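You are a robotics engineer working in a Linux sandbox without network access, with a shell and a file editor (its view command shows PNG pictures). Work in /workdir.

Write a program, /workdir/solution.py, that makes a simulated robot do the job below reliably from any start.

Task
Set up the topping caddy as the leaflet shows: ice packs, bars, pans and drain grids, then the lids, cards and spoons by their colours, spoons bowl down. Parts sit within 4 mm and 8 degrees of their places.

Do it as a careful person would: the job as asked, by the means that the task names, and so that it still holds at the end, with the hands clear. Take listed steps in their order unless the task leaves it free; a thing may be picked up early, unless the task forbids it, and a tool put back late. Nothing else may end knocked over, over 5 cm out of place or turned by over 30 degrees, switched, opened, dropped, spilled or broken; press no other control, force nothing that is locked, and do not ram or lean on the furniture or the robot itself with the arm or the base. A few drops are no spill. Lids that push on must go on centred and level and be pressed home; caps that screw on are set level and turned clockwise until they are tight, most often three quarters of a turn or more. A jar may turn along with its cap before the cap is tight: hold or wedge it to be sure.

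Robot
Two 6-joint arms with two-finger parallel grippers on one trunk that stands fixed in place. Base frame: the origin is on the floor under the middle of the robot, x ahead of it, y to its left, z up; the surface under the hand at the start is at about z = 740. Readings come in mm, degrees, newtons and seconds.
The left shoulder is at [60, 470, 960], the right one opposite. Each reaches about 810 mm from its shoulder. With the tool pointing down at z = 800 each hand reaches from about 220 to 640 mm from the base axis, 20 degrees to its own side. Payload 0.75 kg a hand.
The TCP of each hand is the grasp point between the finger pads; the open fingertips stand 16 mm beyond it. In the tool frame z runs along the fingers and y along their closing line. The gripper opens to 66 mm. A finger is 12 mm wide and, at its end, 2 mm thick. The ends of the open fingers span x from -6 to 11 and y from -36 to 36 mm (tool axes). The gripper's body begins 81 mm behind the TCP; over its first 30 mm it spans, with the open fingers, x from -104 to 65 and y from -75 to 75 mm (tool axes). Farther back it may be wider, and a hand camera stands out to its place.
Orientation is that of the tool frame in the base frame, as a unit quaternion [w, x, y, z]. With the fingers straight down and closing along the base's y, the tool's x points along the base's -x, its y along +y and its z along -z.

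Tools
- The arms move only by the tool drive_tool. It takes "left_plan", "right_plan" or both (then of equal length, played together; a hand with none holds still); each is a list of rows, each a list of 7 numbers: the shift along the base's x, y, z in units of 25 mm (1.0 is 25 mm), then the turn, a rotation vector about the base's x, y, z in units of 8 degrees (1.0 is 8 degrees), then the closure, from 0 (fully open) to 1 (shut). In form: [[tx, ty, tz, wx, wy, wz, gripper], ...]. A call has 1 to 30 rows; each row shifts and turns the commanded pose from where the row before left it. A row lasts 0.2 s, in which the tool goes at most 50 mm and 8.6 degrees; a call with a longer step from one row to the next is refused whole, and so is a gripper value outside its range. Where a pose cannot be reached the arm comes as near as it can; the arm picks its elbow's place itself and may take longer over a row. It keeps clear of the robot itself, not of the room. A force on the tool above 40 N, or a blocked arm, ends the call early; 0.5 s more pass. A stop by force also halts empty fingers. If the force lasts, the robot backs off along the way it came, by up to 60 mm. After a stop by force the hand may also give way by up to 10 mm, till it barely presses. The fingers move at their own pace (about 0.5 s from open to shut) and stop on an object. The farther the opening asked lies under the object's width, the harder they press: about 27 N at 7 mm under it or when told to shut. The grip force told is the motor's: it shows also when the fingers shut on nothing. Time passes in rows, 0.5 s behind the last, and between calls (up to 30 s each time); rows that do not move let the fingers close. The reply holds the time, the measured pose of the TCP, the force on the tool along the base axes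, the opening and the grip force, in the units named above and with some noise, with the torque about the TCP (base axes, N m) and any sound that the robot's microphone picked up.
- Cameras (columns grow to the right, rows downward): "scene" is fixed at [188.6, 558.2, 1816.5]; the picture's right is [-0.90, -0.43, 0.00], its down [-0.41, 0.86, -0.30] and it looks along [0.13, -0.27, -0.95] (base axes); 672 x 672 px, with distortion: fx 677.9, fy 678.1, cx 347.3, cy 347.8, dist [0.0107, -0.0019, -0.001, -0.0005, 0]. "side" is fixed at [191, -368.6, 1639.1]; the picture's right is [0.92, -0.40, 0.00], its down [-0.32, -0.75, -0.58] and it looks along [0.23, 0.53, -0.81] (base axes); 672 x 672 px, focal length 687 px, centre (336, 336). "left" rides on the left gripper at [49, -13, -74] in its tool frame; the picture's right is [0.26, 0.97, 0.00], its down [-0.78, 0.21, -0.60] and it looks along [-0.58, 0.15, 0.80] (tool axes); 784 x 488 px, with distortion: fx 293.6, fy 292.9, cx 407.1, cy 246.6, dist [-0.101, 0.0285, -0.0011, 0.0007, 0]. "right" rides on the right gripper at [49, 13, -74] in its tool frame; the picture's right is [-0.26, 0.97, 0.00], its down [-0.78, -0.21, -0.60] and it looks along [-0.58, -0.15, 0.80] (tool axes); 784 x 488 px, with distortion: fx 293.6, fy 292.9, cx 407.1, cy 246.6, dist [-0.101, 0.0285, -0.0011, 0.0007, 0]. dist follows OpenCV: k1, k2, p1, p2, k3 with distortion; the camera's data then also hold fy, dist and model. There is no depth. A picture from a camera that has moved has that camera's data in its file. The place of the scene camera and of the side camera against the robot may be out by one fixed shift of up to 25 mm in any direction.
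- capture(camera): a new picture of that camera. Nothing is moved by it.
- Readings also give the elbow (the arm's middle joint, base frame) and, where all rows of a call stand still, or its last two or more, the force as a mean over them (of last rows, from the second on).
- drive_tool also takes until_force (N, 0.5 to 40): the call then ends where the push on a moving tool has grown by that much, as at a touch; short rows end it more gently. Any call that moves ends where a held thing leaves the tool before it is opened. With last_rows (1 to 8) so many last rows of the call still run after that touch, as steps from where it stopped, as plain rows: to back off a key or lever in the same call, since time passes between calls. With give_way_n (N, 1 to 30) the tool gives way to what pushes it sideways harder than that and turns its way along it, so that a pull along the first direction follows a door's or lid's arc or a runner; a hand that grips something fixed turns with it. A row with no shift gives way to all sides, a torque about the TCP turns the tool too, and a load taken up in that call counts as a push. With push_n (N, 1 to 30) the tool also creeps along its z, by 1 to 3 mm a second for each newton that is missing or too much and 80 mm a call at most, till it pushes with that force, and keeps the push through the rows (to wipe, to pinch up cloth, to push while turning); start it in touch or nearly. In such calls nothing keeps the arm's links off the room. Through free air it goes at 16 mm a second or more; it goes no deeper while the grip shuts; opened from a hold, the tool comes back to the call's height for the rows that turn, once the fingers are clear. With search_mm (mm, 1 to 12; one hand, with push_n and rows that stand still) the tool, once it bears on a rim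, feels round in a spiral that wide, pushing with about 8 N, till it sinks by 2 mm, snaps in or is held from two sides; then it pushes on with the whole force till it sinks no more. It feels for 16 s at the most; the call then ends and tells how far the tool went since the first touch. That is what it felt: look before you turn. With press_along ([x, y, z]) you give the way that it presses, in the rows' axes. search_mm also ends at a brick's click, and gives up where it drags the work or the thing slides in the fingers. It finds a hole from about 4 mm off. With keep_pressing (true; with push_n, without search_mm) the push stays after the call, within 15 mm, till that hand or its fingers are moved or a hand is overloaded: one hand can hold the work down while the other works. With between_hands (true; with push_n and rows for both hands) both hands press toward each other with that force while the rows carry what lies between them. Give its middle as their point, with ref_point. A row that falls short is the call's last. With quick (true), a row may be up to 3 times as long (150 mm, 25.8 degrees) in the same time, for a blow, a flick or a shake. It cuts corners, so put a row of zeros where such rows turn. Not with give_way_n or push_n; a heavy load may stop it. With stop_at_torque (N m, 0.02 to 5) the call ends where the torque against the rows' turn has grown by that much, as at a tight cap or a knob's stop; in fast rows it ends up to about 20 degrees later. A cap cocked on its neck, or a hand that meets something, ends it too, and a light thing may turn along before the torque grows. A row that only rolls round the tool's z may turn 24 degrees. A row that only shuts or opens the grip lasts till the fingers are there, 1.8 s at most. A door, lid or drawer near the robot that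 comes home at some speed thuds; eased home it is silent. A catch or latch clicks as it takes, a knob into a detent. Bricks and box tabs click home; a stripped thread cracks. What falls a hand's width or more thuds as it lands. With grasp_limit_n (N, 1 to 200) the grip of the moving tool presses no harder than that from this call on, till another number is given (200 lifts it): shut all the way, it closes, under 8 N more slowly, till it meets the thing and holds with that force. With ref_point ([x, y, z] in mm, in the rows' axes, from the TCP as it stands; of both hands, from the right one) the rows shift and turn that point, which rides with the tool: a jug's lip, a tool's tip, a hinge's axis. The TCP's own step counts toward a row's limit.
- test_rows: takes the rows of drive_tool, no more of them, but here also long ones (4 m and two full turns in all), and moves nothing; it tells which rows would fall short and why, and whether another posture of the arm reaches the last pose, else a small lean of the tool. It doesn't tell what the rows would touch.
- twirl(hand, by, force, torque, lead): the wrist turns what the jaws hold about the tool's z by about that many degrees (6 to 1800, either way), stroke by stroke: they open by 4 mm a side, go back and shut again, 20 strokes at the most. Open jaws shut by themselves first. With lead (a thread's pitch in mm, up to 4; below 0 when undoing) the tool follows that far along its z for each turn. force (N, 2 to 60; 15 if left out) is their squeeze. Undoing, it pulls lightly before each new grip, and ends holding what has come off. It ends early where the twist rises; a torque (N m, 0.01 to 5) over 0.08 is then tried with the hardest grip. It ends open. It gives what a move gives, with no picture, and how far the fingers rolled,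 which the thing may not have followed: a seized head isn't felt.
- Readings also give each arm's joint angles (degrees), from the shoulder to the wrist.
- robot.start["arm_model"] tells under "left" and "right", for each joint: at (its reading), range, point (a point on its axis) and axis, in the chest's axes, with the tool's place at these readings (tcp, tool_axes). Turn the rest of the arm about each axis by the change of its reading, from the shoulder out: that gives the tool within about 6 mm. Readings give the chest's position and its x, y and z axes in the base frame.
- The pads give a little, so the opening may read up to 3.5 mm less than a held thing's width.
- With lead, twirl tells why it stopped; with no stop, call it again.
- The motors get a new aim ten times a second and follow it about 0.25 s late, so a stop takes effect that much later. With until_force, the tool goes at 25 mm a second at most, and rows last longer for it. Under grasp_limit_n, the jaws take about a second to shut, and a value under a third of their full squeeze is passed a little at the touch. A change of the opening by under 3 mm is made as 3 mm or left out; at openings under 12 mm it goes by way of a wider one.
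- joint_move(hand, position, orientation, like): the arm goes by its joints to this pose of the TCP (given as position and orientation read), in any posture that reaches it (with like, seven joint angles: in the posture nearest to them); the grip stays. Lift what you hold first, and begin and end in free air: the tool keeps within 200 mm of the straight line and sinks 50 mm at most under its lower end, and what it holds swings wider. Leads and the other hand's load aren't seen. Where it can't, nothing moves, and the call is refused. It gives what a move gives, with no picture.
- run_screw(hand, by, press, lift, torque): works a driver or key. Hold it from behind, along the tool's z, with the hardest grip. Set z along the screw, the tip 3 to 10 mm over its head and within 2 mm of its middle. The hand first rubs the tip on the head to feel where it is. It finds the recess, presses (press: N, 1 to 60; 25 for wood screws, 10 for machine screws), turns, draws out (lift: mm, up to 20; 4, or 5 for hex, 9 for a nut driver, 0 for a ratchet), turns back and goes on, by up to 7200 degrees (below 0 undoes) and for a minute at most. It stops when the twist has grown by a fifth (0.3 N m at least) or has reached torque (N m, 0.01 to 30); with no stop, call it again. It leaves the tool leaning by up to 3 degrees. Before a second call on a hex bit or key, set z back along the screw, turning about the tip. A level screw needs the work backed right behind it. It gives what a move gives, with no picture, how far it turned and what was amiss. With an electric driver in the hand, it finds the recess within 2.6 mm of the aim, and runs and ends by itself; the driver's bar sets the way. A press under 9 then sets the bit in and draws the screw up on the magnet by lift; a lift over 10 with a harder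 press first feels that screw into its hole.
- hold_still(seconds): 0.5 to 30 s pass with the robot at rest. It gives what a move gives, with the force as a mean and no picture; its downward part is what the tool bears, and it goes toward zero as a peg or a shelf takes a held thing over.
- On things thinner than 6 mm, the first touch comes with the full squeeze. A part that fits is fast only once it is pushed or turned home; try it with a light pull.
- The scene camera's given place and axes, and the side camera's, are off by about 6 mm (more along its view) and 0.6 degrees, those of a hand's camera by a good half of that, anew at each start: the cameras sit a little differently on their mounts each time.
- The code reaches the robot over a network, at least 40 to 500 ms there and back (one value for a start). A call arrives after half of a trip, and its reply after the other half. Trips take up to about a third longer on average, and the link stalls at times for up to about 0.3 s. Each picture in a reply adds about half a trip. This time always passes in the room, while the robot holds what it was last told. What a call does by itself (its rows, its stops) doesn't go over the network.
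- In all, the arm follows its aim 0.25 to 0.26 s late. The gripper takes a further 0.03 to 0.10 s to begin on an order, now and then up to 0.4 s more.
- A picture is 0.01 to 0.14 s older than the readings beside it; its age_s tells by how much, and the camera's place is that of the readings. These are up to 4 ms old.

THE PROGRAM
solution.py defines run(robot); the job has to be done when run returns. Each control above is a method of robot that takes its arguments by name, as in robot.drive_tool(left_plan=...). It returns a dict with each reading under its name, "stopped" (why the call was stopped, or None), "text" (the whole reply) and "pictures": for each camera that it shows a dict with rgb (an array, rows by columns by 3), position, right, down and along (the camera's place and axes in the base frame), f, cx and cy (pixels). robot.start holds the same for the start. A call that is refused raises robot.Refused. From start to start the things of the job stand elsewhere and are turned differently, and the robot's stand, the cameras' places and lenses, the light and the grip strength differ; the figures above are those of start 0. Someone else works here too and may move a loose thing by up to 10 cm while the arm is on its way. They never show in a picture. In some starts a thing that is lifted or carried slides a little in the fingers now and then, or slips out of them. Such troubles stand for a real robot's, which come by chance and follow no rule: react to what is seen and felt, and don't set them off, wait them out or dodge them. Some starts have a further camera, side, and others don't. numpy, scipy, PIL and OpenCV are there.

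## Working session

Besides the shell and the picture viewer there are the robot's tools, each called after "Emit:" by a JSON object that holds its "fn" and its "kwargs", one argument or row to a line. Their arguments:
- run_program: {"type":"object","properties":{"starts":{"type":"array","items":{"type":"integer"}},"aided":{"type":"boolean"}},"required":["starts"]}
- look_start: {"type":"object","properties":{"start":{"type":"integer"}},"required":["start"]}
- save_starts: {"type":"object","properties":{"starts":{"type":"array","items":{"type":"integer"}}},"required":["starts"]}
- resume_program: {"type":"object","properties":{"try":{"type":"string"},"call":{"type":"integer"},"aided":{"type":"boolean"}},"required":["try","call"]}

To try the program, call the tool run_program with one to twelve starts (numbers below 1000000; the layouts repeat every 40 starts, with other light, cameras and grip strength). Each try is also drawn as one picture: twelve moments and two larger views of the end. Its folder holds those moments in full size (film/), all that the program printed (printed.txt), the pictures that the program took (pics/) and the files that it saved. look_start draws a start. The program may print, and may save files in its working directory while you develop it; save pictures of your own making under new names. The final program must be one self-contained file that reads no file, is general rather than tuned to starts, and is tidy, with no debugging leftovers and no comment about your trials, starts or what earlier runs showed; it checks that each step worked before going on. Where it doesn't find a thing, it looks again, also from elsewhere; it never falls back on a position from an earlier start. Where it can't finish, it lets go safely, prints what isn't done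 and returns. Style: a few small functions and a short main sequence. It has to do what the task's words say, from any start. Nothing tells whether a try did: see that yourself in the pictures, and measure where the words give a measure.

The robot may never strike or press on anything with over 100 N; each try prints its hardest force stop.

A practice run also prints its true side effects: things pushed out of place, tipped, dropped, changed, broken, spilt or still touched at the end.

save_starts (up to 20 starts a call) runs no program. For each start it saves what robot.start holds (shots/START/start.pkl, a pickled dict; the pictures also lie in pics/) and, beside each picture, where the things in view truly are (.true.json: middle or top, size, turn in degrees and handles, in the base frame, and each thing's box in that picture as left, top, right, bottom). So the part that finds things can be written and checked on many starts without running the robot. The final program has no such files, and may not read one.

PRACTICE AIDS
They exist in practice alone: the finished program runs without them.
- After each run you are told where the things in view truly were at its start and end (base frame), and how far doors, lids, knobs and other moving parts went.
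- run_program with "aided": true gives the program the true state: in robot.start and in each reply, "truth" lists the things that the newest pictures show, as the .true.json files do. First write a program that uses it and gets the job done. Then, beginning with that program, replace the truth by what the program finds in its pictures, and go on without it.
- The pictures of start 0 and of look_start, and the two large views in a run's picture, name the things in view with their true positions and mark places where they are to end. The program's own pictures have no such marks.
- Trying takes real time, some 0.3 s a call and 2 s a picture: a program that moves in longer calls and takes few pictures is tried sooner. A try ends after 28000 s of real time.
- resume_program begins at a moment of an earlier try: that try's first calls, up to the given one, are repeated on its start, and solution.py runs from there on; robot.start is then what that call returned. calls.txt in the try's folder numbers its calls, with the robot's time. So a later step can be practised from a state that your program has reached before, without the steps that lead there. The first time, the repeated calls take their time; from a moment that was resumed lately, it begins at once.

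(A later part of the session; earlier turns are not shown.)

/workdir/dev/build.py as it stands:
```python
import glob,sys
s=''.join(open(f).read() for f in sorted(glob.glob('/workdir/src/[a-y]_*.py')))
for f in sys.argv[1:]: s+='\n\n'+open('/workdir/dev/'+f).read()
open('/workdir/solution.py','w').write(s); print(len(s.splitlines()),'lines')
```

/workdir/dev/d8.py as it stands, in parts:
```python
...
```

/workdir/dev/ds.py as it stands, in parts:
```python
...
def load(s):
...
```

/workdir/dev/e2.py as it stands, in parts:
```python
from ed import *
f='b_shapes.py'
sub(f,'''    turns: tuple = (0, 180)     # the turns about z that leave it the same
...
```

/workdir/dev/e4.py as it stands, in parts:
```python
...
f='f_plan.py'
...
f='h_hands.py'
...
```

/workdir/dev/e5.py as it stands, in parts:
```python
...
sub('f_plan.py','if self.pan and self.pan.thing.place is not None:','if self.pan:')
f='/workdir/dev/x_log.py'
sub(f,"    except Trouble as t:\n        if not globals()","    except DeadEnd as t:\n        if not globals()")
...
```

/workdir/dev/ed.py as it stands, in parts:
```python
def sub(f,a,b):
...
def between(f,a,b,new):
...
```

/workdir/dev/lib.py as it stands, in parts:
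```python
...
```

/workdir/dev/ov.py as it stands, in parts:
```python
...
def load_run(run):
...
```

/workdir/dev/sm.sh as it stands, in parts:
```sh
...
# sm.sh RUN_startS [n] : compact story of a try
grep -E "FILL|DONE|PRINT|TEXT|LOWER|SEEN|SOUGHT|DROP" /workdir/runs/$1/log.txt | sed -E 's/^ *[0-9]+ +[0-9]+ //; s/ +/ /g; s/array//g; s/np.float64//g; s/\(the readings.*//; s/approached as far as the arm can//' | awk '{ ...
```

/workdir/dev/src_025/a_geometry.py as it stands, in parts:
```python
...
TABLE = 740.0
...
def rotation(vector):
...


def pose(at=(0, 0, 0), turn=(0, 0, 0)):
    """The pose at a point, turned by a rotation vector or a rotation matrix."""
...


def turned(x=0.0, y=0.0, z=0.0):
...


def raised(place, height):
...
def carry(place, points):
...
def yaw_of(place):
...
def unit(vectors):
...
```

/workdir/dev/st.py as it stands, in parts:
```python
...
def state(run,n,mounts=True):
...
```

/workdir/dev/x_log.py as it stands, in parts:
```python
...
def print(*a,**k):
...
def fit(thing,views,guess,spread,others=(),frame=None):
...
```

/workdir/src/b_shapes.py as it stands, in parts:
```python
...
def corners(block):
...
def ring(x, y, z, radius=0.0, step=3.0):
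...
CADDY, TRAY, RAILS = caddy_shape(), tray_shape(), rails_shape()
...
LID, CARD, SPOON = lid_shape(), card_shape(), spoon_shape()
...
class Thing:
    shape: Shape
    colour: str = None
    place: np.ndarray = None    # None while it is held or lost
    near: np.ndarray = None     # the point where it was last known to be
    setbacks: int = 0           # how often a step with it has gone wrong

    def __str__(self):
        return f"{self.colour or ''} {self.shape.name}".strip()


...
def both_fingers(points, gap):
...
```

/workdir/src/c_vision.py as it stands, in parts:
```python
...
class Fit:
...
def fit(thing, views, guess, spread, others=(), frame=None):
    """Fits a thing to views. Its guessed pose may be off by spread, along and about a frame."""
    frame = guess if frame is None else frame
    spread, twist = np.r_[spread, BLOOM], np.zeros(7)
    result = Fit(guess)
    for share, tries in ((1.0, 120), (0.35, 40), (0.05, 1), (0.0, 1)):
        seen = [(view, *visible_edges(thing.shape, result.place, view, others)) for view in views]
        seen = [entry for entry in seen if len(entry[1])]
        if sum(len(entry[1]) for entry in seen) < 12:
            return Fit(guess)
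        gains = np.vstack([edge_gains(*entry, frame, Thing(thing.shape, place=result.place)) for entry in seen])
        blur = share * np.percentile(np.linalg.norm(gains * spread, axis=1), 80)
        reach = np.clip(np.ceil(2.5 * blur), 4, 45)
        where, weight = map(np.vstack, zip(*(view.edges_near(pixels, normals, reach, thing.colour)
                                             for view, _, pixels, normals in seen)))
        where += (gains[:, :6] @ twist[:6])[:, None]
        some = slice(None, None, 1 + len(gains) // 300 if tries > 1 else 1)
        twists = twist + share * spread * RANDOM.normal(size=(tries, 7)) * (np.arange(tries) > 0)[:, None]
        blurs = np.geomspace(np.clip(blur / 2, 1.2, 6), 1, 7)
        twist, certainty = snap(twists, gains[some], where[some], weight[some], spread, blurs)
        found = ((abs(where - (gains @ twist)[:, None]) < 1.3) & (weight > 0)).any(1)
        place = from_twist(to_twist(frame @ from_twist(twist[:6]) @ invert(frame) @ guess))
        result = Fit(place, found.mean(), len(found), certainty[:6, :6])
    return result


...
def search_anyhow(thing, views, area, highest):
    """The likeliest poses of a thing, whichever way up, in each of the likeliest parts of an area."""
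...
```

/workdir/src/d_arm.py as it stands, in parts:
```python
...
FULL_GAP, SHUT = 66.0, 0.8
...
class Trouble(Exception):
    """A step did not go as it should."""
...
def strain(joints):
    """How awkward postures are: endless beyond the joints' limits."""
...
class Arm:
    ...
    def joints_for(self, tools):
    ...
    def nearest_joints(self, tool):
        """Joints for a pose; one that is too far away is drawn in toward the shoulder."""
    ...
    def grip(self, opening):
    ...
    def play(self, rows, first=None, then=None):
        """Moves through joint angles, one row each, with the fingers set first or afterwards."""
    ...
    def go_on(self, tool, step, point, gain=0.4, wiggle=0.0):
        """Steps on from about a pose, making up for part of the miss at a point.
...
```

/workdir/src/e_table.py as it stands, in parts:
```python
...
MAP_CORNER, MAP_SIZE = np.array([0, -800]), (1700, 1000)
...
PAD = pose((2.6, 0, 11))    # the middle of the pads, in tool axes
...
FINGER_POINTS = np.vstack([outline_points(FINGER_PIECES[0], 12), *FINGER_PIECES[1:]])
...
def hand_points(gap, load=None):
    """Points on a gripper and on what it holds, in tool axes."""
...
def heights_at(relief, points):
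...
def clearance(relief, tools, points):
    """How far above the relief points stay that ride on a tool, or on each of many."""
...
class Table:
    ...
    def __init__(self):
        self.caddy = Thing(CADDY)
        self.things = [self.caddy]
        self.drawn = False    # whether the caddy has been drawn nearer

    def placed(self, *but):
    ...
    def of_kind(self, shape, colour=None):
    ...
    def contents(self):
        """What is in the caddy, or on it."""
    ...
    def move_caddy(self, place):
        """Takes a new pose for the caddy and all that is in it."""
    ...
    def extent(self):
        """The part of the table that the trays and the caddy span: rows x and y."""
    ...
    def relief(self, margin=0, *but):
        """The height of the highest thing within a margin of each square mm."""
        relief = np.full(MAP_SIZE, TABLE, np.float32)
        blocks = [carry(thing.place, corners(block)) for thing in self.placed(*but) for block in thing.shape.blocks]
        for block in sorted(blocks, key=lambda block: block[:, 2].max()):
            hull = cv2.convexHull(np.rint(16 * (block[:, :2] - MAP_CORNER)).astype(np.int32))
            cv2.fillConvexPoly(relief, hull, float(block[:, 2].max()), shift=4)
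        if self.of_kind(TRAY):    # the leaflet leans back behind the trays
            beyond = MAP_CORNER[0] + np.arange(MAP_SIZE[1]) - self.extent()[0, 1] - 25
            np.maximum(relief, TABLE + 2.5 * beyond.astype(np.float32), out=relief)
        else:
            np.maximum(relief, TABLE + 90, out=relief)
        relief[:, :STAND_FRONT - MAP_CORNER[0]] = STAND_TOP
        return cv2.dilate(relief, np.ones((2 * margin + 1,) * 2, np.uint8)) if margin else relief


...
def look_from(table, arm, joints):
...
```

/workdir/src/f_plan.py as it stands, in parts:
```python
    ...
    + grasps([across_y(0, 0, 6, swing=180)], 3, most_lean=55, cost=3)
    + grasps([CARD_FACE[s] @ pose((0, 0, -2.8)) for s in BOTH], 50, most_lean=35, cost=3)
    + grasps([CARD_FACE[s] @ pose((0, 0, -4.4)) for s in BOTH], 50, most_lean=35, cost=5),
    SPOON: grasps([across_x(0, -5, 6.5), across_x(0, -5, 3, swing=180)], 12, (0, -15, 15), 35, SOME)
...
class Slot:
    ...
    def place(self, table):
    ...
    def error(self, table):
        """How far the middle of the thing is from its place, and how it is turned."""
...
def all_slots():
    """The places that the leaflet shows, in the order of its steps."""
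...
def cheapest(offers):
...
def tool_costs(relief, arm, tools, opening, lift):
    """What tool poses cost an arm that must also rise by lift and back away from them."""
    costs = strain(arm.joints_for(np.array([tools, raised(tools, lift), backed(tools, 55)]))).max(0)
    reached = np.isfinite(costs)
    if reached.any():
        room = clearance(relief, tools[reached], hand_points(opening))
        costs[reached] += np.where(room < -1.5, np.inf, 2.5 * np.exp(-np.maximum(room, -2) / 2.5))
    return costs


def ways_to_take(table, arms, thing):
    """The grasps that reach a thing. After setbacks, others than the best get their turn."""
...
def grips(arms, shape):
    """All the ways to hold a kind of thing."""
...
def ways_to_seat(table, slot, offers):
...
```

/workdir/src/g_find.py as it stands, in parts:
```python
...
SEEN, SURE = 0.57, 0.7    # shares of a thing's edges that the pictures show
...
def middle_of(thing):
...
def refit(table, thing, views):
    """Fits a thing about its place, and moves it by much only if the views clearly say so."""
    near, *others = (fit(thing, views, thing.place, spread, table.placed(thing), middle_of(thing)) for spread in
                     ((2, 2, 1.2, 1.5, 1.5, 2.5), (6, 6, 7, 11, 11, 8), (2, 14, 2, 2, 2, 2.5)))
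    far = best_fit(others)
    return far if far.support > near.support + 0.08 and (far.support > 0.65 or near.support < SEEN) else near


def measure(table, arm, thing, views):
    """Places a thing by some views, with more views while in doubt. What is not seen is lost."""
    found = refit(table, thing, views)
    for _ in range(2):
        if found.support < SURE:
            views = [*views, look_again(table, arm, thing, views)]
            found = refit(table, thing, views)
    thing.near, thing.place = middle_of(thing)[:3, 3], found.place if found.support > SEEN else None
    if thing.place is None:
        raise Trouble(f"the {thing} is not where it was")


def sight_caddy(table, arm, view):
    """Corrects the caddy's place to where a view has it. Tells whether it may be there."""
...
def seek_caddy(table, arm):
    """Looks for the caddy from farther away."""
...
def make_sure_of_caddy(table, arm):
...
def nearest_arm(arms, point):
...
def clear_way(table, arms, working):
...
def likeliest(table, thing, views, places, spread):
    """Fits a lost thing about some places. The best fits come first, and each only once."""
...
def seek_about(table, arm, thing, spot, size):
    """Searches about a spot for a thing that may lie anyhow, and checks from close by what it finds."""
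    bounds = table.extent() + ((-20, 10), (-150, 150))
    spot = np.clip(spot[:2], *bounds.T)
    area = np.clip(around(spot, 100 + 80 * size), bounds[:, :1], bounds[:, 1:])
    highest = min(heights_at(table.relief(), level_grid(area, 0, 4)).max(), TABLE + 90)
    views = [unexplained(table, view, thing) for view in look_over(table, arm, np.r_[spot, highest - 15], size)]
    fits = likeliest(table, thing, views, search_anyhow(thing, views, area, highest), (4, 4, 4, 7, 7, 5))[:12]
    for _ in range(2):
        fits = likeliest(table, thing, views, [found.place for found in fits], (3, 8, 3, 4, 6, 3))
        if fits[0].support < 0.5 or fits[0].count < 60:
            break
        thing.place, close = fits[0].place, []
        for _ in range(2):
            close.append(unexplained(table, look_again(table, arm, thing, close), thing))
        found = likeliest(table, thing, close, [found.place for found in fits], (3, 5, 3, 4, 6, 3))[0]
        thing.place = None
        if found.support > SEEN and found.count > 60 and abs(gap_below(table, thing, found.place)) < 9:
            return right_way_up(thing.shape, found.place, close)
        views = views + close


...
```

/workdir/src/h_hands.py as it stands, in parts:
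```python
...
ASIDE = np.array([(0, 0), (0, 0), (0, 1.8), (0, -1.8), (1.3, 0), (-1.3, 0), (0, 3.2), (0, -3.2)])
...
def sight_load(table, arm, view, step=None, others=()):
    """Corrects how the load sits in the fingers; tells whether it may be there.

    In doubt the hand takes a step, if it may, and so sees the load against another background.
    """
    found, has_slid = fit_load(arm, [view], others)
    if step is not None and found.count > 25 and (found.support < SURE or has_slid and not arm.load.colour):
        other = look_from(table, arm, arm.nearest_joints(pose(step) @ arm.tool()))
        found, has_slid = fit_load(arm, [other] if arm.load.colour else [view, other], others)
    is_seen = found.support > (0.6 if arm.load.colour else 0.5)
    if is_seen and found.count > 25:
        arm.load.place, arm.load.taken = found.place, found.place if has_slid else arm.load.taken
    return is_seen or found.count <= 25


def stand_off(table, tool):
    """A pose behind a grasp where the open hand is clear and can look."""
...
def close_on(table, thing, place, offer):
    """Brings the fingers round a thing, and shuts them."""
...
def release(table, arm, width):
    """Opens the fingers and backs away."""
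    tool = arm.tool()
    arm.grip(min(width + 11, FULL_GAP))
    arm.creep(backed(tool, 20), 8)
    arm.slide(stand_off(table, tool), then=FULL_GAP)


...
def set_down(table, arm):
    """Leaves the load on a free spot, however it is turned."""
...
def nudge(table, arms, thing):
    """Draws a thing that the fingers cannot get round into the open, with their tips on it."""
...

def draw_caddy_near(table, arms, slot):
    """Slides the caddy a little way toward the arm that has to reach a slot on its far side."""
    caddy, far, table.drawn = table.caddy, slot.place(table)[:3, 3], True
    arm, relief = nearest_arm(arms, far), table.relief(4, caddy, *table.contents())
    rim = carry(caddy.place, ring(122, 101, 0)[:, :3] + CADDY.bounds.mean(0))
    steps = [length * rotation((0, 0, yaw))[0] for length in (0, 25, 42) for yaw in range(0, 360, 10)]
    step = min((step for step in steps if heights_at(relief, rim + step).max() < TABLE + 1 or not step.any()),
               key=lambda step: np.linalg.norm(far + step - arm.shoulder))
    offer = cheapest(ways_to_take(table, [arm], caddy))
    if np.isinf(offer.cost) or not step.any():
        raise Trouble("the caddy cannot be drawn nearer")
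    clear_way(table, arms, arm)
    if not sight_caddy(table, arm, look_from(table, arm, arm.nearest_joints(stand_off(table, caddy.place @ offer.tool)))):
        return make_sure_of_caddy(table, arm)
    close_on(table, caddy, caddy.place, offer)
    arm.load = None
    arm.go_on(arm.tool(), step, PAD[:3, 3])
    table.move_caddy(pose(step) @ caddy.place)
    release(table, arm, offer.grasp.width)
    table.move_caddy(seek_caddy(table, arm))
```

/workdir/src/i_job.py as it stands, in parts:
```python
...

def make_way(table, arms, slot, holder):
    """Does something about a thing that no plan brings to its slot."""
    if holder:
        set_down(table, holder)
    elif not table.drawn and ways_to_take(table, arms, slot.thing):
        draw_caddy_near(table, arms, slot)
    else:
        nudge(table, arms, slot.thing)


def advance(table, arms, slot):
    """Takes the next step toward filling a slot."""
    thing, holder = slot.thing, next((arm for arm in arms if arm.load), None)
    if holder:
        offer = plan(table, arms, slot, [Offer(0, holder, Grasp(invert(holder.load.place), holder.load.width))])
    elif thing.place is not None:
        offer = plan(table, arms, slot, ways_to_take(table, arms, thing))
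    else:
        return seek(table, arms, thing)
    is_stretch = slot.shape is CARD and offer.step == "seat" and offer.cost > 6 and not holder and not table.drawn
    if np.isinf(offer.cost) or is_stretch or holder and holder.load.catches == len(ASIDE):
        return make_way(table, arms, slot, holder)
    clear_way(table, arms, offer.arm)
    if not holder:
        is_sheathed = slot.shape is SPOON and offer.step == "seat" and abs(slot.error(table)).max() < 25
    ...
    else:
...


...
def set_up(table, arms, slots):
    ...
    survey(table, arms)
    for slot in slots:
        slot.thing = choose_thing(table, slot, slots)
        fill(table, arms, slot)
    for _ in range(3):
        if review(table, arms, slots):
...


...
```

```bash
cd /workdir; awk '/ c78[1-7] /' runs/027_start89/log.txt | cut -c1-170 | sed -E 's/ +/ /g' | head -24; echo; awk '/ c91[7-9] | c92[0-6] /' runs/027_start99/log.txt | cut -c1-170 | sed -E 's/ +/ /g' | head -24;  echo; awk '/ c69[5-9] | c70[01] /' runs/027_start95/log.txt | cut -c1-170 | sed -E 's/ +/ /g' | head -24; echo;  awk '/ c79[4-9] | c80[0] /' runs/027_start89/log.txt | cut -c1-170 | sed -E 's/ +/ /g' | head -24
```

```text
 947 1744 c781 R follow [ 335.7 -518.6 980. ] d 350 miss [ 1.5 -0.4 0. ] [-0.1 0.2 0. ] q [ -9 -12 119 -1 73 2] gap 29.8 F [4 0 0]
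 947 1744 c781 seat 
 949 1749 c782 L follow [438.2 194.7 949.8] d 312 miss [-0.8 -0.5 -0.8] [-0.4 -0.1 0.1] q [-38 24 79 5 79 38] gap 10.8 F [0 0 2]
 950 1749 c783 fit#664 green spoon pic [783] sup 0.43 n 67 [ 0.2 -0. 0. 0.2 1.5 -0. ]
 950 1749 c783 fit#665 green spoon pic [783] sup 0.52 n 64 [ 3.7 0.3 1.5 0.1 -1.7 0.2]
 950 1749 c783 fit#666 green spoon pic [783] sup 0.31 n 52 [ 8.2 0.4 -0.6 0.2 2.5 0.6]
 950 1749 c783 fit#667 green spoon pic [783] sup 0.33 n 45 [11.8 -0.2 0.7 0.8 4.8 0.7]
 950 1749 c783 fit#668 green spoon pic [783] sup 0.36 n 14 [-2.7 0. -1. 0. 0.8 -0. ]
 950 1749 c783 fit#669 green spoon pic [783] sup 0.52 n 65 [ 4.5 0.5 0.3 0.4 12.9 0. ]
 950 1749 c783 fit#670 green spoon pic [783] sup 0.51 n 65 [ 3.8 0.6 1.5 0.3 -1.8 0.1]
 950 1749 c783 fit#671 green spoon pic [783] sup 0.16 n 83 [-7.8 0.8 -3.2 -0.4 -2.3 -0.4]
 950 1749 c783 fit#672 green spoon pic [783] sup 0.13 n 103 [-7.2 -0.4 -1.7 1.9 -3.6 -0.8]
 950 1749 c783 fit#673 green spoon pic [783] sup 0.06 n 125 [-4.6 0.1 -3.6 0.6 -1.4 -0.6]
 950 1749 c783 fit#674 green spoon pic [783] sup 0.07 n 111 [-4.2 0. -4.4 1. -2.3 -1.6]
 951 1752 c784 L follow [364.4 175.3 978.4] d 81 miss [-0.8 -0.6 1.5] [-0.3 -0.1 0.4] q [-46 14 87 5 80 30] gap 10.8 F [ 0 -1 1]
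 952 1752 c785 fit#675 green spoon pic [785] sup 0.85 n 65 [ 1.6 -0.1 0.6 0.2 0.1 0.1]
 952 1752 c785 fit#676 green spoon pic [785] sup 0.82 n 65 [-1.7 0.2 3.8 0. 0.9 -0.1]
 954 1755 c786 L follow [438.2 194.7 949.8] d 83 miss [0.7 1.7 0.5] [-0.3 -0.4 0.4] q [-38 23 79 6 79 38] gap 10.8 F [ 0 -1 1]
 954 1755 c786 fit#677 caddy pic [783] sup 0.84 n 312 [-0.8 -1.2 -1.1 0.1 -0.1 -0.1]
 954 1755 c786 lower 
 956 1758 c787 L settle [436.5 192.1 941.1] d 10 miss [ 0.2 -1.4 0.4] [-0.5 -0.1 0.5] q [-38 24 79 5 79 38] gap 10.8 F [0 0 2]

1147 2130 c917 L go_on 12 miss [0.7 0.8 0.2] [0. 0.1 0.2] q [-36.8 22. 97.3 9.4 61.1 -40.3] F [0 0 2]
1148 2132 c918 L grip 0 gap 11.2 force 33.1 moved [-0.4 -0. 0.4 -0.3 -0.3 -0.3]
1148 2132 c918 straighten 
1148 2132 c919 fit#776 caddy pic [919] sup 0.87 n 341 [ 1.5 0.2 -0.7 -0.4 -0. -0.1]
1148 2132 c919 lower 
1151 2135 c920 L settle [428.3 249.3 890.6] d 26 miss [ 0.1 0.4 -0.7] [-0. -0.1 0. ] q [-31 23 91 -1 69 -39] gap 10.9 F [0 1 2]
1152 2136 c921 L go_on 5 miss [1. 0.3 0.4] [-0. -0.1 0. ] q [-30.7 23.5 91.4 -0.8 68.8 -39.2] F [0 0 2]
1153 2138 c922 L go_on 4 miss [1.5 1. 0.9] [ 0. -0.3 0.2] q [-30.8 23.6 91.8 -0.7 68. -39.5] F [1 0 2]
1155 2139 c923 L go_on 5 miss [0.9 0.6 1. ] [ 0.1 -0.3 0.2] q [-30.9 23.9 92.4 -0.7 67.1 -39.6] F [2 1 2]
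1156 2141 c924 L go_on 10 miss [ 1.4 -1.1 3.6] [ 0. -0.5 0.2] q [-31.2 24.6 92.9 -0.7 65.7 -39.7] F [ 0 1 13]
1156 2141 c925 fit#777 red spoon pic [925] sup 0.62 n 29 [ 1. 0.1 0.2 -0.5 0.3 -0. ]
1156 2141 c925 fit#778 red spoon pic [925] sup 0.63 n 27 [ 1.2 -0.2 0.9 0.6 1.9 -0.1]
1156 2141 c925 fit#779 red spoon pic [925] sup 0.16 n 38 [ 3.8 -0. 0.8 -0.1 -0.7 0.1]
1157 2141 c925 fit#780 red spoon pic [925] sup 0.22 n 27 [ 6.2 -0.1 1.4 -0.2 -1.5 0.3]
1157 2141 c925 fit#781 red spoon pic [925] sup 0.00 n 0 [ 0. 0. -0. 0. 0. 0.]
1157 2141 c925 fit#782 red spoon pic [925] sup 0.00 n 0 [ 0. -0. 0. 0. 0. 0.]
1157 2141 c925 fit#783 red spoon pic [925] sup 0.53 n 38 [ 2.1 -0.5 0.2 1.6 3.3 -0.2]
1157 2141 c925 fit#784 red spoon pic [925] sup 0.40 n 47 [ 1.3 -0.6 2.5 2.3 -8.5 -0.4]
1157 2141 c925 fit#785 red spoon pic [925] sup 0.10 n 90 [-6.2 -0.3 1.4 0.5 -2.6 -0.1]
1157 2141 c925 fit#786 red spoon pic [925] sup 0.06 n 122 [-6.2 -1. 2.3 0.8 -1.7 -0.2]
1157 2141 c925 fit#787 red spoon pic [925] sup 0.06 n 126 [-5.6 -1.2 3.4 1.2 -1.9 -0.9]
1157 2141 c925 -> ('LOWER', 'red spoon', np.True_, np.float64(-0.4), 'true', (array([-83.1, 4.4, -2.5]), 'yaw', 1.0, 'tilt', 13))
1157 2141 c925 let_go 
1157 2143 c926 L grip 41 gap 40.8 force 0.1 moved [ 1.8 0.1 4.1 -0.3 0.5 -0. ]

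 949 1755 c695 L go_on 12 miss [ 0.3 0.3 -0.1] [0.1 0.3 0. ] q [-24.3 15.1 104.7 1.7 61.7 84.5] F [ 1 -1 2]
 951 1757 c696 L go_on 17 miss [ 1.7 -1.4 4.8] [-0.1 -0. 0. ] q [-24.3 16.2 105.6 1.8 59.2 84.4] F [ 0 -1 14]
 952 1757 c697 fit#731 yellow spoon pic [697] sup 0.81 n 43 [ 2.8 0.3 0.3 -0. -1.9 0. ]
 952 1757 c697 fit#732 yellow spoon pic [697] sup 0.83 n 42 [ 0.8 -0.1 -0.5 0.3 -2.3 -0.1]
 952 1757 c697 -> ('LOWER', 'yellow spoon', np.True_, np.float64(1.6), 'true', (array([ 0.5, 0.3, -0.5]), 'yaw', 0.0, 'tilt', 1))
 952 1757 c697 let_go 
 953 1760 c698 L grip 41 gap 41.0 force 0.0 moved [ 1. 0.7 0.2 -0.1 0. -0.1]
 954 1762 c699 L creep [422.3 313.7 892.8] d 20 miss [ 1.3 0.6 -0.2] [0.2 0. 0.1] q [-24 14 104 2 63 84] gap 41.0 F [ 0 0 -3]
 954 1765 c700 L follow [422.1 312.7 927.8] d 35 miss [ 1.3 -1.3 0.2] [-0.1 0.2 0.2] q [-25 12 100 1 69 84] gap 65.9 F [-1 1 -3]
 954 1765 c700 inspect 
 955 1765 c701 fit#733 caddy pic [701] sup 0.92 n 343 [ 0.1 0.1 -0.6 0. 0.1 -0. ]

 961 1768 c794 L go_on 12 miss [1.1 0.4 0.8] [-0.1 -0.5 0.8] q [-37.5 27.2 85.5 5.7 68.7 37.5] F [0 0 1]
 963 1770 c795 L go_on 17 miss [ 3.1 -2.4 6.7] [-0.5 -1.2 0.9] q [-37.6 27.9 86.7 5.8 66.1 37.3] F [-1 0 13]
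 963 1770 c796 fit#678 green spoon pic [796] sup 0.74 n 42 [ 0.2 -0.1 0. 0.2 1.9 0. ]
 963 1770 c796 fit#679 green spoon pic [796] sup 0.83 n 42 [-0.1 -0.2 1.1 0. 0.8 -0.1]
 963 1770 c796 -> ('LOWER', 'green spoon', np.True_, np.float64(3.8), 'true', (array([ 0.4, -1.8, -0.5]), 'yaw', 2.0, 'tilt', 2))
 963 1770 c796 let_go 
 964 1772 c797 L grip 41 gap 40.9 force 0.0 moved [ 1.9 -1.1 7.1 0.6 0.7 0. ]
 966 1774 c798 L creep [439.4 195. 893. ] d 27 miss [ 0.5 -0.8 1.8] [ 0. -0.3 0.1] q [-38 26 85 6 69 37] gap 40.9 F [ 1 0 -2]
 966 1777 c799 L follow [438.7 194.5 928. ] d 33 miss [ 0.4 -0.5 0.5] [-0.1 -0.3 0. ] q [-38 24 82 6 75 37] gap 65.9 F [ 1 0 -3]
 966 1777 c799 inspect 
 967 1777 c800 fit#680 caddy pic [800] sup 0.80 n 330 [-0.1 0.1 -1.1 0.1 -0.2 -0.1]
```

```bash
cd /workdir; f(){ grep -E "PLAN|FILL|PRINT|draw_caddy|nudge|set_down|LOWER| take| seat|hand_over|put_down|SOUGHT| grip " runs/$1/log.txt | sed -E 's/^ *[0-9]+ +[0-9]+ //; s/ +/ /g; s/array//g; s/np.float64//g' | awk -v a=$2 -v b=$3 '{c=substr($1,2)+0} c>=a&&c<=b' | cut -c1-190; }; f 027_start99 630 700; echo; f 027_start115 632 662; echo;  awk '/ c64[2-9] | c65[0-3] /' runs/027_start115/log.txt | cut -c1-170 | sed -E 's/ +/ /g' | head -40
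```

```text
c631 PRINT the green card is not where it was
c648 -> ('SOUGHT', 'green card', (([658., 561., 747.]), ([0., 1., 0.])), 'true', [([661.0, 558.0, 745.0], -83.0, 90)])
c648 -> ('PLAN', 'hand over', 'left', (16.9), ([ 399. , -145.5, 829.8, 34.9, -130.4, -91.3]), 'hold', ([ 0. , 15.7, 13.3, 76.6, -76.6, 64.3]))
c648 take 
c658 L grip 0 gap 49.0 force 32.8 moved [ 0.2 -0.7 0.6 0.1 0. -0.1]
c660 -> ('PLAN', 'hand over', 'left', (9.9), ([ 390.2, -150.8, 836.4, -5.8, -148.5, -71.4]), 'hold', ([ 0.1, 15.8, 14. , 76.4, -76.7, 64.1]))
c660 hand_over 
c671 R grip 0 gap 2.0 force 32.9 moved [-0.7 0.2 0. -0.2 -0.1 -0.1]
c672 L grip 66.0 gap 66.0 force 0.0 moved [ 1. 1.4 0.3 -0. -0.1 0. ]
c674 -> ('PLAN', 'hand over', 'right', (10.4), ([ 440.4, -124.3, 894.4, -70.4, -60.6, -46.3]), 'hold', ([-4.6, 0. , -5.5, -1.2, -0.1, 0.3]))
c675 hand_over 
c686 L grip 0 gap 1.7 force 33.3 moved [ 0. -0.4 -0. 0.1 0.1 -0.2]
c687 R grip 21 gap 20.7 force 0.1 moved [-0.1 1. 0.9 -0. -0.1 -0.1]
c689 -> ('PLAN', 'seat', 'left', (0.3), ([603.5, 201.2, 752.1, 0.1, -0.3, 99.9]), 'hold', ([ 2.7, 0. , 41.3, -177.1, -0. , 32. ]))
c690 seat 
c700 -> ('LOWER', 'green card', np.True_, (0.0), 'true', (([-1.7, -1. , 1. ]), 'yaw', 0.0, 'tilt', 1))

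c633 -> ('SOUGHT', 'red card', (([666., 507., 746.]), ([0., 1., 0.])), 'true', [([395.0, 285.0, 772.0], 100.0, 0)])
c633 -> ('PLAN', 'seat', 'left', (13.2), ([426.9, 136.4, 751.2, -0. , 0.1, 100.1]), 'hold', ([ 0. , 12.6, 21.8, 90.7, 90.7, -52.4]))
c633 take 
c642 L grip 0 gap 48.8 force 28.2 moved [ 1.6 -0.2 1. -0.2 0.2 0.3]
c644 -> ('PLAN', 'seat', 'left', (0.7), ([426.9, 136.4, 751.2, -0. , 0.1, 100.1]), 'hold', ([ -0.2, 14.6, 23.1, 89.9, 90.3, -52.6]))
c644 seat 
c652 -> ('LOWER', 'red card', False, (13.4), 'true', (([-75.5, -0.3, 0. ]), 'yaw', 0.0, 'tilt', 0))
c653 PRINT the red card did not go in
c653 -> ('PLAN', 'seat', 'left', (0.8), ([426. , 136.7, 751.7, 0. , 0. , 100. ]), 'hold', ([ -0.3, 14.9, 22.8, 88.9, 89.1, -53.5]))
c653 seat 
c660 -> ('LOWER', 'red card', False, (13.3), 'true', (([-75.5, -0.3, 0. ]), 'yaw', 0.0, 'tilt', 0))
c661 PRINT the red card did not go in
c661 -> ('PLAN', 'seat', 'left', (0.8), ([425.9, 136.8, 751.6, 0. , 0.1, 99.9]), 'hold', ([ -0.3, 14.9, 22.7, 88.7, 89. , -53.6]))
c661 seat 

 795 1446 c642 L grip 0 gap 48.8 force 28.2 moved [ 1.6 -0.2 1. -0.2 0.2 0.3]
 797 1449 c643 L creep [666. 508. 790.3] d 30 miss [ 1.2 -0.4 -0.8] [ 0.2 0.3 -0.3] q [ 6 46 77 -12 30 -160] gap 48.8 F [ 4 0 -3]
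 798 1449 c644 fit#626 red card pic [644] sup 0.96 n 113 [1.2 0.1 0.4 0.4 0.4 0. ]
 798 1449 c644 fit#627 red card pic [644] sup 0.96 n 112 [1. 0.2 0.8 0.6 0.1 0.2]
 798 1449 c644 plan 
 798 1449 c644 -> ('PLAN', 'seat', 'left', np.float64(0.7), array([426.9, 136.4, 751.2, -0. , 0.1, 100.1]), 'hold', array([ -0.2, 14.6, 23.1, 89.9, 90.3, -52.6])
 798 1449 c644 seat 
 803 1457 c646 L follow [412.5 133.6 810.3] d 452 miss [0.4 0.1 0.3] [-0. -0.1 0.2] q [ -63 39 105 83 59 -136] gap 48.8 F [-1 1 2]
 803 1457 c647 fit#628 red card pic [647] sup 0.96 n 113 [ 1.2 0.2 0.3 0.3 2. -0.1]
 803 1457 c647 fit#629 red card pic [647] sup 0.96 n 113 [-0.2 0.3 0.2 0.4 2. 0. ]
 803 1457 c647 fit#630 caddy pic [647] sup 0.75 n 189 [-0.3 -0.6 -0.4 -0. -0. -0.1]
 803 1457 c647 lower 
 805 1460 c648 L settle [408.7 133.9 798.2] d 14 miss [ 0.3 0.4 -1.1] [ 0.1 -0. -0.2] q [ -64 42 106 85 60 -139] gap 48.8 F [-1 2 2]
 806 1462 c649 L go_on 5 miss [ 0.3 0.8 -0.8] [ 0.1 0. -0.1] q [ -63.8 42.4 105.4 85.6 60.1 -139.9] F [-2 2 2]
 806 1463 c650 L go_on 3 miss [0.2 0.3 0.2] [ 0.1 0. -0.1] q [ -63.7 42.8 105.1 85.8 60. -140. ] F [-2 3 2]
 810 1470 c651 L go_on 6 miss [ 2.5 -4. 2.9] [-0.1 -0.4 -0.4] q [ -63.7 43.8 104. 86.3 60.1 -140.3] F [0 2 5]
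 811 1471 c652 L go_on 6 miss [ 2.4 -3.9 8.3] [ 0. -1.1 -1. ] q [ -63.8 44. 104.4 87.6 60.4 -141.3] F [-1 -1 11]
 811 1471 c652 -> ('LOWER', 'red card', False, np.float64(13.4), 'true', (array([-75.5, -0.3, 0. ]), 'yaw', 0.0, 'tilt', 0))
 813 1474 c653 L creep [413.8 130.2 821.6] d 34 miss [ 1.2 -0.8 0.6] [-0.1 0. -0.1] q [ -64 39 106 85 60 -137] gap 48.8 F [ 1 -4 -2]
 813 1474 c653 PRINT the red card did not go in
 813 1474 c653 plan 
 813 1474 c653 -> ('PLAN', 'seat', 'left', np.float64(0.8), array([426. , 136.7, 751.7, 0. , 0. , 100. ]), 'hold', array([ -0.3, 14.9, 22.8, 88.9, 89.1, -53.5])
 813 1474 c653 seat 
```

```bash
cd /workdir/dev; cat > /tmp/e9.py <<'E'
import sys; sys.path.insert(0,'/workdir/dev')
from ed import *
sub('f_plan','''        room = clearance(relief, tools[reached], hand_points(opening))
''','''        shut = both_fingers(FINGER_POINTS, max(opening - 11, 0))
        room = clearance(relief, tools[reached], np.vstack([hand_points(opening), *shut]))
''')
sub('f_plan','50, most_lean=35, cost=3)','50, most_lean=60, cost=3)')
sub('f_plan','50, most_lean=35, cost=5)','50, most_lean=60, cost=5)')
between('e_table','''        if self.of_kind(TRAY):    # the leaflet''','''        else:
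            np.maximum(relief, TABLE + 90''','''        if self.of_kind(TRAY):    # the leaflet leans back behind the middle of the table
            (_, back), sides = self.extent()
            x, y = (corner + np.arange(size, dtype=np.float32) for corner, size in zip(MAP_CORNER, MAP_SIZE[::-1]))
            foot = max(back + 25, np.max(blocks, (0, 1))[0] + 5) + 150 * (abs(y - sides.mean()) > 290)
            np.maximum(relief, TABLE + 2.5 * (x - foot[:, None].astype(np.float32)), out=relief)
''')
E
cat ed.py; python /tmp/e9.py; sed -n '/def relief/,/^def route/p' ../src/e_table.py
```

```text
def sub(f,a,b):
    f='/workdir/src/'+f.replace('.py','')+'.py' if '/' not in f else f
    s=open(f).read(); assert s.count(a)==1,(f,a,s.count(a)); open(f,'w').write(s.replace(a,b))
def between(f,a,b,new):
    f='/workdir/src/'+f.replace('.py','')+'.py' if '/' not in f else f
    s=open(f).read(); i=s.index(a); j=s.index(b,i+1) if b else len(s); open(f,'w').write(s[:i]+new+s[j:])
    def relief(self, margin=0, *but):
        """The height of the highest thing within a margin of each square mm."""
        relief = np.full(MAP_SIZE, TABLE, np.float32)
        blocks = [carry(thing.place, corners(block)) for thing in self.placed(*but) for block in thing.shape.blocks]
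        for block in sorted(blocks, key=lambda block: block[:, 2].max()):
            hull = cv2.convexHull(np.rint(16 * (block[:, :2] - MAP_CORNER)).astype(np.int32))
            cv2.fillConvexPoly(relief, hull, float(block[:, 2].max()), shift=4)
        if self.of_kind(TRAY):    # the leaflet leans back behind the middle of the table
            (_, back), sides = self.extent()
            x, y = (corner + np.arange(size, dtype=np.float32) for corner, size in zip(MAP_CORNER, MAP_SIZE[::-1]))
            foot = max(back + 25, np.max(blocks, (0, 1))[0] + 5) + 150 * (abs(y - sides.mean()) > 290)
            np.maximum(relief, TABLE + 2.5 * (x - foot[:, None].astype(np.float32)), out=relief)
        else:
            np.maximum(relief, TABLE + 90, out=relief)
        relief[:, :STAND_FRONT - MAP_CORNER[0]] = STAND_TOP
        return cv2.dilate(relief, np.ones((2 * margin + 1,) * 2, np.uint8)) if margin else relief


def route(table, arm, goal):
```

```bash
cd /workdir/dev; cat > /tmp/e10.py <<'E'
import sys; sys.path.insert(0,'/workdir/dev')
from ed import *
between('e_table','''        blocks = [carry(thing.place, corners(block)) for thing in self.placed(*but)''','''        for block in sorted(''','''        places = [(thing, thing.lost_at if thing.place is None else thing.place) for thing in self.things if thing not in but]
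        blocks = [carry(place, corners(block)) for thing, place in places if place is not None for block in thing.shape.blocks]
''')
between('e_table','''            (_, back), sides = self.extent()''','''        else:
            np.maximum(relief, TABLE + 90''','''            x, y = (corner + np.arange(size) for corner, size in zip(MAP_CORNER, MAP_SIZE[::-1]))
            foot = max(carry(thing.place, corners(thing.shape.bounds))[:, 0].max() for thing in self.placed()) + 25
            foot += 150 * (abs(y - self.extent()[1].mean()) > 290)
            np.maximum(relief, TABLE + 2.5 * (np.float32(x) - np.float32(foot)[:, None]), out=relief)
''')
sub('b_shapes','''    near: np.ndarray = None     # the point where it was last known to be
''','''    near: np.ndarray = None     # the point where it was last known to be
    lost_at: np.ndarray = None  # its pose, while it is not seen there any more
''')
sub('g_find','''    thing.near, thing.place = middle_of(thing)[:3, 3], found.place if found.support > SEEN else None
    if thing.place is None:
        raise Trouble(f"the {thing} is not where it was")
''','''    if found.support <= SEEN:
        thing.near, thing.lost_at, thing.place = middle_of(thing)[:3, 3], thing.place, None
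        raise Trouble(f"the {thing} is not where it was")
    thing.place = found.place
''')
sub('g_find','''    fits = likeliest(table, thing, views, search_anyhow(thing, views, area, highest), (4, 4, 4, 7, 7, 5))[:12]
''','''    guesses = [*search_anyhow(thing, views, area, highest), *([] if thing.lost_at is None else [thing.lost_at])]
    fits = likeliest(table, thing, views, guesses, (4, 4, 4, 7, 7, 5))[:12]
''')
sub('g_find','''        if thing.place is not None:
            return
    raise DeadEnd''','''        if thing.place is not None:
            thing.lost_at = None
            return
    raise DeadEnd''')
sub('g_find','''    near, *others = (fit(thing, views, thing.place, spread, table.placed(thing), middle_of(thing)) for spread in
                     ((2, 2, 1.2, 1.5, 1.5, 2.5), (6, 6, 7, 11, 11, 8), (2, 14, 2, 2, 2, 2.5)))
''','''    frame, spreads = middle_of(thing), ((2, 2, 1.2, 1.5, 1.5, 2.5), (6, 6, 7, 11, 11, 8), (2, 14, 2, 2, 2, 2.5))
    if thing.shape is SPOON and thing.place[2, 1] > 0.9:    # it stands in a sheath, and tilts about its bowl
        frame, spreads = thing.place @ pose((0, -45, 4.5)), ((1, 0.6, 1.5, 3, 6, 3), *[(1, 0.6, 1.5, 6, 8, 10)] * 2)
    near, *others = (fit(thing, views, thing.place, spread, table.placed(thing), frame) for spread in spreads)
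''')
sub('c_vision','''        found = ((abs(where - (gains @ twist)[:, None]) < 1.3) & (weight > 0)).any(1)
''','''        found = ((abs(where - (gains @ twist)[:, None]) < tolerance) & (weight > 0)).any(1)
''')
sub('c_vision','''    result = Fit(guess)
''','''    result, tolerance = Fit(guess), 2 if thing.colour and len(views) > 1 else 1.3
''')
sub('h_hands','''        other = look_from(table, arm, arm.nearest_joints(pose(step) @ arm.tool()))
''','''        tool = pose(step) @ arm.tool()
        room = clearance(table.relief(15), tool, hand_points(arm.gap, arm.load))
        other = look_from(table, arm, arm.nearest_joints(raised(tool, np.clip(22 - room, 0, 50))))
''')
sub('h_hands','''    """Opens the fingers and backs away."""
    tool = arm.tool()
    arm.grip(min(width + 11, FULL_GAP))
''','''    """Stops pressing, opens the fingers and backs away."""
    tool = arm.tool()
    arm.play([arm.joints] * 2, then=min(width + 11, FULL_GAP))
''')
E
python /tmp/e10.py; cd ..; python dev/build.py; cd dev; cat > /tmp/v7.py <<'E'
import sys; sys.path.insert(0,'/workdir/dev')
from st import *
d,F,TR=load_run('027_start100'); n=max(i for i,f in enumerate(F) if f['shape']=='card')
t,arms,F=state('027_start100',n)
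print([(a.error.round(1)) for a in arms]); print([(str(x),x.place[:3,3].round(),round(yaw_of(x.place))) for x in t.things if x.shape in(TRAY,CADDY)])
slots=[s for s in all_slots() if s.shape is CARD]
c0=t.caddy.place
for dx,dy in ((0,0),(-8,0),(-16,0),(-30,0),(-45,0),(0,10),(0,20)):
  for yaw in (0,10,20):
    t.move_caddy(pose((dx,dy,0))@c0@turned(z=yaw))
    print(dx,dy,yaw,[round(cheapest(ways_to_seat(t,s,grips(arms,CARD))).cost,1) for s in slots[:2]])
E
timeout 250 python /tmp/v7.py | sed 's/np.float64//g'
```

```text
2204 lines
[array([-0.7, -0.1,  0.3,  1.5, -0.7, -2.5]), array([-0.9, -0.4,  0.4,  1.9,  0.7, -2. ])]
[('caddy', array([490., 138., 740.]), 88), ('tray', array([500., 412., 740.]), 90), ('tray', array([ 507., -189.,  740.]), 92)]
0 0 0 [inf, (1.5)]
0 0 10 [(3.5), (0.8)]
0 0 20 [(2.5), (0.7)]
-8 0 0 [(7.4), (1.1)]
-8 0 10 [(3.0), (0.8)]
-8 0 20 [(2.3), (0.6)]
-16 0 0 [(4.2), (0.9)]
-16 0 10 [(2.5), (0.7)]
-16 0 20 [(1.7), (0.6)]
-30 0 0 [(2.8), (0.7)]
-30 0 10 [(1.7), (0.6)]
-30 0 20 [(1.4), (0.6)]
-45 0 0 [(1.5), (0.7)]
-45 0 10 [(1.1), (0.6)]
-45 0 20 [(1.0), (0.6)]
0 10 0 [(8.0), (1.2)]
0 10 10 [(3.2), (0.8)]
0 10 20 [(2.4), (0.6)]
0 20 0 [(6.3), (1.1)]
0 20 10 [(2.7), (0.8)]
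0 20 20 [(2.1), (0.6)]
```

```bash
cd /workdir/dev; cat > /tmp/e11.py <<'E'
import sys; sys.path.insert(0,'/workdir/dev')
from ed import *
sub('e_table','''        self.drawn = False    # whether the caddy has been drawn nearer
''','''        self.draws = []    # the steps by which the hands have moved the caddy
''')
between('h_hands','def draw_caddy_near(',None,'''def slide_caddy(table, arms, step):
    """Slides the caddy by an empty sheath: by one that is in line, so that it turns little."""
    def price(offer):
        tool = caddy.place @ offer.tool
        lever = np.linalg.norm(np.cross(tool[:3, 3] - caddy.place[:3, 3], unit(step))[2])
        return offer.cost + lever / 40 + strain(offer.arm.joints_for(pose(step) @ tool))

    caddy = table.caddy
    offer = min(ways_to_take(table, arms, caddy), key=price, default=None)
    if offer is None:
        raise Trouble("no hand gets at the caddy")
    arm = offer.arm
    clear_way(table, arms, arm)
    if not sight_caddy(table, arm, look_from(table, arm, arm.nearest_joints(stand_off(table, caddy.place @ offer.tool)))):
        return make_sure_of_caddy(table, arm)
    close_on(table, caddy, caddy.place, offer)
    arm.load, before = None, middle_of(caddy)
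    table.draws.append(step)
    arm.go_on(arm.tool(), step, PAD[:3, 3])
    table.move_caddy(pose(step) @ caddy.place)
    release(table, arm, offer.grasp.width)
    table.move_caddy(seek_caddy(table, arm))
    table.draws[-1] = (middle_of(caddy) - before)[:3, 3]


def free_steps(table):
    """The steps that the caddy can make without meeting anything or leaving the table."""
    relief, front = table.relief(4, table.caddy, *table.contents()), table.extent()[0, 0] - 30
    rim = carry(table.caddy.place, ring(122, 101, 0)[:, :3] + CADDY.bounds.mean(0))
    steps = [length * rotation((0, 0, yaw))[0] for length in (15, 28, 42) for yaw in range(0, 360, 10)]
    steps = [step for step in steps if heights_at(relief, rim + step).max() < TABLE + 1 and (rim + step)[:, 0].min() > front]
    if not steps:
        raise Trouble("the caddy is hemmed in")
    return steps


def draw_caddy_near(table, arms, slot):
    """Slides the caddy a little way toward the arm that has to reach a slot on its far side."""
    far = slot.place(table)[:3, 3]
    shoulder = nearest_arm(arms, far).shoulder
    slide_caddy(table, arms, min(free_steps(table), key=lambda step: np.linalg.norm(far + step - shoulder)))


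def push_caddy_back(table, arms):
    """Brings the caddy back to near where it stood."""
    for _ in range(3):
        moved = sum(table.draws, np.zeros(3))
        if np.linalg.norm(moved) > 45:
            try:
                slide_caddy(table, arms, min(free_steps(table), key=lambda step: np.linalg.norm(moved + step)))
            except Trouble as trouble:
                print(trouble)
''')
between('i_job','def make_way(','def advance(','''def is_too_far(table, arms, slot):
    """Whether the caddy had better be drawn nearer for a slot."""
    reach = cheapest(ways_to_seat(table, slot, grips(arms, slot.shape))).cost
    return len(table.draws) < 3 and reach > (2.5 if slot.shape is CARD and not table.draws else 8)


''')
between('i_job','''    is_stretch = ''','''    clear_way(table, arms, offer.arm)''','''    if holder and (np.isinf(offer.cost) or holder.load.catches == len(ASIDE)):
        return set_down(table, holder)
    if not holder and offer.cost > 6 and is_too_far(table, arms, slot):
        return draw_caddy_near(table, arms, slot)
    if np.isinf(offer.cost):
        return nudge(table, arms, thing)
''')
sub('i_job','''    for slot in slots:
        slot.thing = choose_thing''','''    for slot in slots:
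        if slot.shape is SPOON and slot.colour == "yellow":
            push_caddy_back(table, arms)
        slot.thing = choose_thing''')
E
python /tmp/e11.py; cat worlds.py | head -60; sed -n 1,200p sim.py | head -90
```

```text
from d8 import *
def world(s,rng=None):
    T=Table(); T.caddy.place=true_caddy(s); tr=truth(s); get=lambda n:[t for t in tr if n in t['name']]
    def P(t,z=None,turn=0): return pose((*t['centre'][:2],t['foot_top_z'][0] if z is None else z),(0,0,t['yaw']+turn))
    def add(sh,c,p): T.things.append(Thing(sh,c,p)); return p
    for t in get('ice'): add(ICE,'blue',P(t))
    for t in get('pan bar'): add(BAR,None,P(t,t['centre'][2]-6))
    pans=[add(PAN,None,P(t)) for t in get('topping pan')]
    y=add(LID,'yellow',P(get('yellow pan')[0])); g=add(LID,'green',P(get('green pan')[0])); add(LID,'red',y@invert(g)@y if abs(offset(y,g)[5])<2 else y@pose((-94,0,0)))
    a=add(CARD,'yellow',P(get('cheese')[0])); b=add(CARD,'green',P(get('chives')[0])); c=add(CARD,'red',pose((a[:3,3]+b[:3,3])/2,a[:3,:3]))
    for p in(a,b,c): add(HOLDER,None,p)
    add(TRAY,None,levelled(c,740)@pose((0,-139,0)))
    y=add(SPOON,'yellow',P(get('yellow top')[0],747.5)); add(SPOON,'green',P(get('green top')[0],747.5)); add(SPOON,'red',y@pose((38,0,0)))
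    tray=levelled(y,740)@turned(z=180)@pose((-75,-87.5,0)); add(TRAY,None,tray); add(RAILS,None,tray)
    for t in get('grid'): add(GRID,None,P(t,744 if t['tilt']<2 else 746))
    add(GRID,None,tray@pose((27,-85,4)))
    r=R(); r.start=start(s); arms=[Arm(r,h) for h in('left','right')]
    if rng is not None:
        for a in arms: a.error=rng.normal(size=6)*[1,.2,.2,3,1.3,2.5]
    return T,arms
"""sim.py START... : dry run of the flow with a kinematic stand-in robot and an oracle for the fits"""
import lib
from worlds import *
from scipy.spatial.transform import Rotation as Rot
import collections,traceback
cv2.setNumThreads(1)
V='-v' in sys.argv
class Fake:
    class Refused(Exception): pass
    def __init__(s,st): s.start=st; s.n=0; s.pics=0; s.rows=0; s.warn=collections.Counter()
    def bind(s,T,arms):
        s.T=T; s.arms={a.side:a for a in arms}; s.c={a.side:a.aim.copy() for a in arms}; s.q={a.side:a.joints.copy() for a in arms}; s.gap={a.side:66. for a in arms}
        for a in arms: a.robot=s
    def reply(s):
        r=dict(stopped=None,text='',time_s=s.n)
        for h,a in s.arms.items():
            p=a.forward(s.q[h]); x=Rot.from_matrix(p[:3,:3]).as_quat(); r[h+'_position']=p[:3,3]; r[h+'_orientation']=[x[3],*x[:3]]; r[h+'_finger_gap']=s.gap[h]; r[h+'_contact_force']=[0,0,0]; r[h+'_finger_force']=0; r[h+'_joint angles']=[0]*7
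        return r
    def drive_tool(s,**k):
        s.n+=1
        for key,rows in k.items():
            if not key.endswith('_plan'): continue
            h=key[:-5]; a=s.arms[h]; assert 1<=len(rows)<=30; rel=s.T.relief(); worst=99; s.rows+=len(rows)
            for r in rows:
                st=np.array(r[:6])*(25,25,25,8,8,8); assert np.linalg.norm(st[:3])<50 and np.linalg.norm(st[3:])<8.6 and 0<=r[6]<=1
                s.c[h]=stepped(s.c[h],st); c=a.inverse(s.c[h]); up,fo=np.sin(np.radians([c[1]+SHOULDER_BEND,c[1]+c[2]]))
                if np.linalg.norm(a.forward(c)[:3,3]-s.c[h][:3,3])>3 or (c<LOWEST-4).any() or (c>HIGHEST+4).any(): s.warn[f'limit {h} {s.slot} {np.flatnonzero((c<LOWEST-4)|(c>HIGHEST+4))}']+=1
                c-=np.array([0,-.85*up-.5*fo,-.6*fo,0,0,0]); f=np.array([.1,.45+.45*up,.35,.1,.1,.1]); s.q[h]=np.clip(s.q[h],c-f,c+f)
                s.gap[h]=max(66*(1-r[6]),a.load.width-.7 if a.load else W.get(h,0))
                worst=min(worst,clearance(rel,a.tool(s.q[h]),hand_points(s.gap[h])) if not(r[6]==1 and not a.load) else 99)
            who=[f.name for f in traceback.extract_stack() if f.name in('pick','seat','put_down','hand_over','let_go','close_on','inspect','lower','hover','park','nudge','draw_caddy_near','look_from')]
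            if worst<-2: s.warn[f'touch {s.slot} {"/".join(who)} {round(worst/5)*5}']+=1
        return s.reply()
    def capture(s,camera):
        s.pics+=1; a=s.arms[camera]; p=a.forward(s.q[camera])@a.nominal_mount
        return dict(pictures={camera:dict(s.start['pictures'][camera],position=p[:3,3],right=p[:3,0],down=p[:3,1],along=p[:3,2])})
def oracle(thing,views,guess,spread,others=(),frame=None): return Fit(guess,.9,100,np.eye(6))
lib.fit=oracle; SAID=collections.Counter(); lib.print=lambda *a:SAID.update([str(a[0])[:40]])
lib.spot_caddy=lambda T,a,v,r=0:Fit(T.caddy.place,.9,100)
W={}; _co=lib.close_on
def co(T,th,pl,o):
    W[o.arm.side]=o.grasp.width-.7
    try: _co(T,th,pl,o)
    finally: W.clear()
lib.close_on=co
for f in [a[2:] for a in sys.argv if a[:2]=='-x']: exec(compile(open(f).read(),f,'exec'),lib.__dict__)
fill,all_slots=lib.fill,lib.all_slots
for st in [int(a) for a in sys.argv[1:] if a[0]!='-']:
    T,arms=world(st,np.random.default_rng(st)); F=Fake(start(st)); F.bind(T,arms); getattr(lib,'_S',{}).update(table=T,arms=arms,cad=dict(centre=[0,0])); t0=time.time(); slots=all_slots(); out=[]; F.slot=''
    for a in arms: park(T,a)
    for sl in slots:
        sl.thing=choose_thing(T,sl,slots); F.slot=str(sl.thing); n=F.n
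        try: fill(T,arms,sl); out.append(str(F.n-n))
        except (Trouble,DeadEnd) as e:
            out.append('XX'); sl.thing.place=sl.place(T)
            for a in arms: a.load=None
    print(st,' '.join(out),'calls',F.n,'%.0fs'%(time.time()-t0),str(dict(F.warn))[:330],str(dict(SAID))[:200],flush=True); SAID.clear()
```

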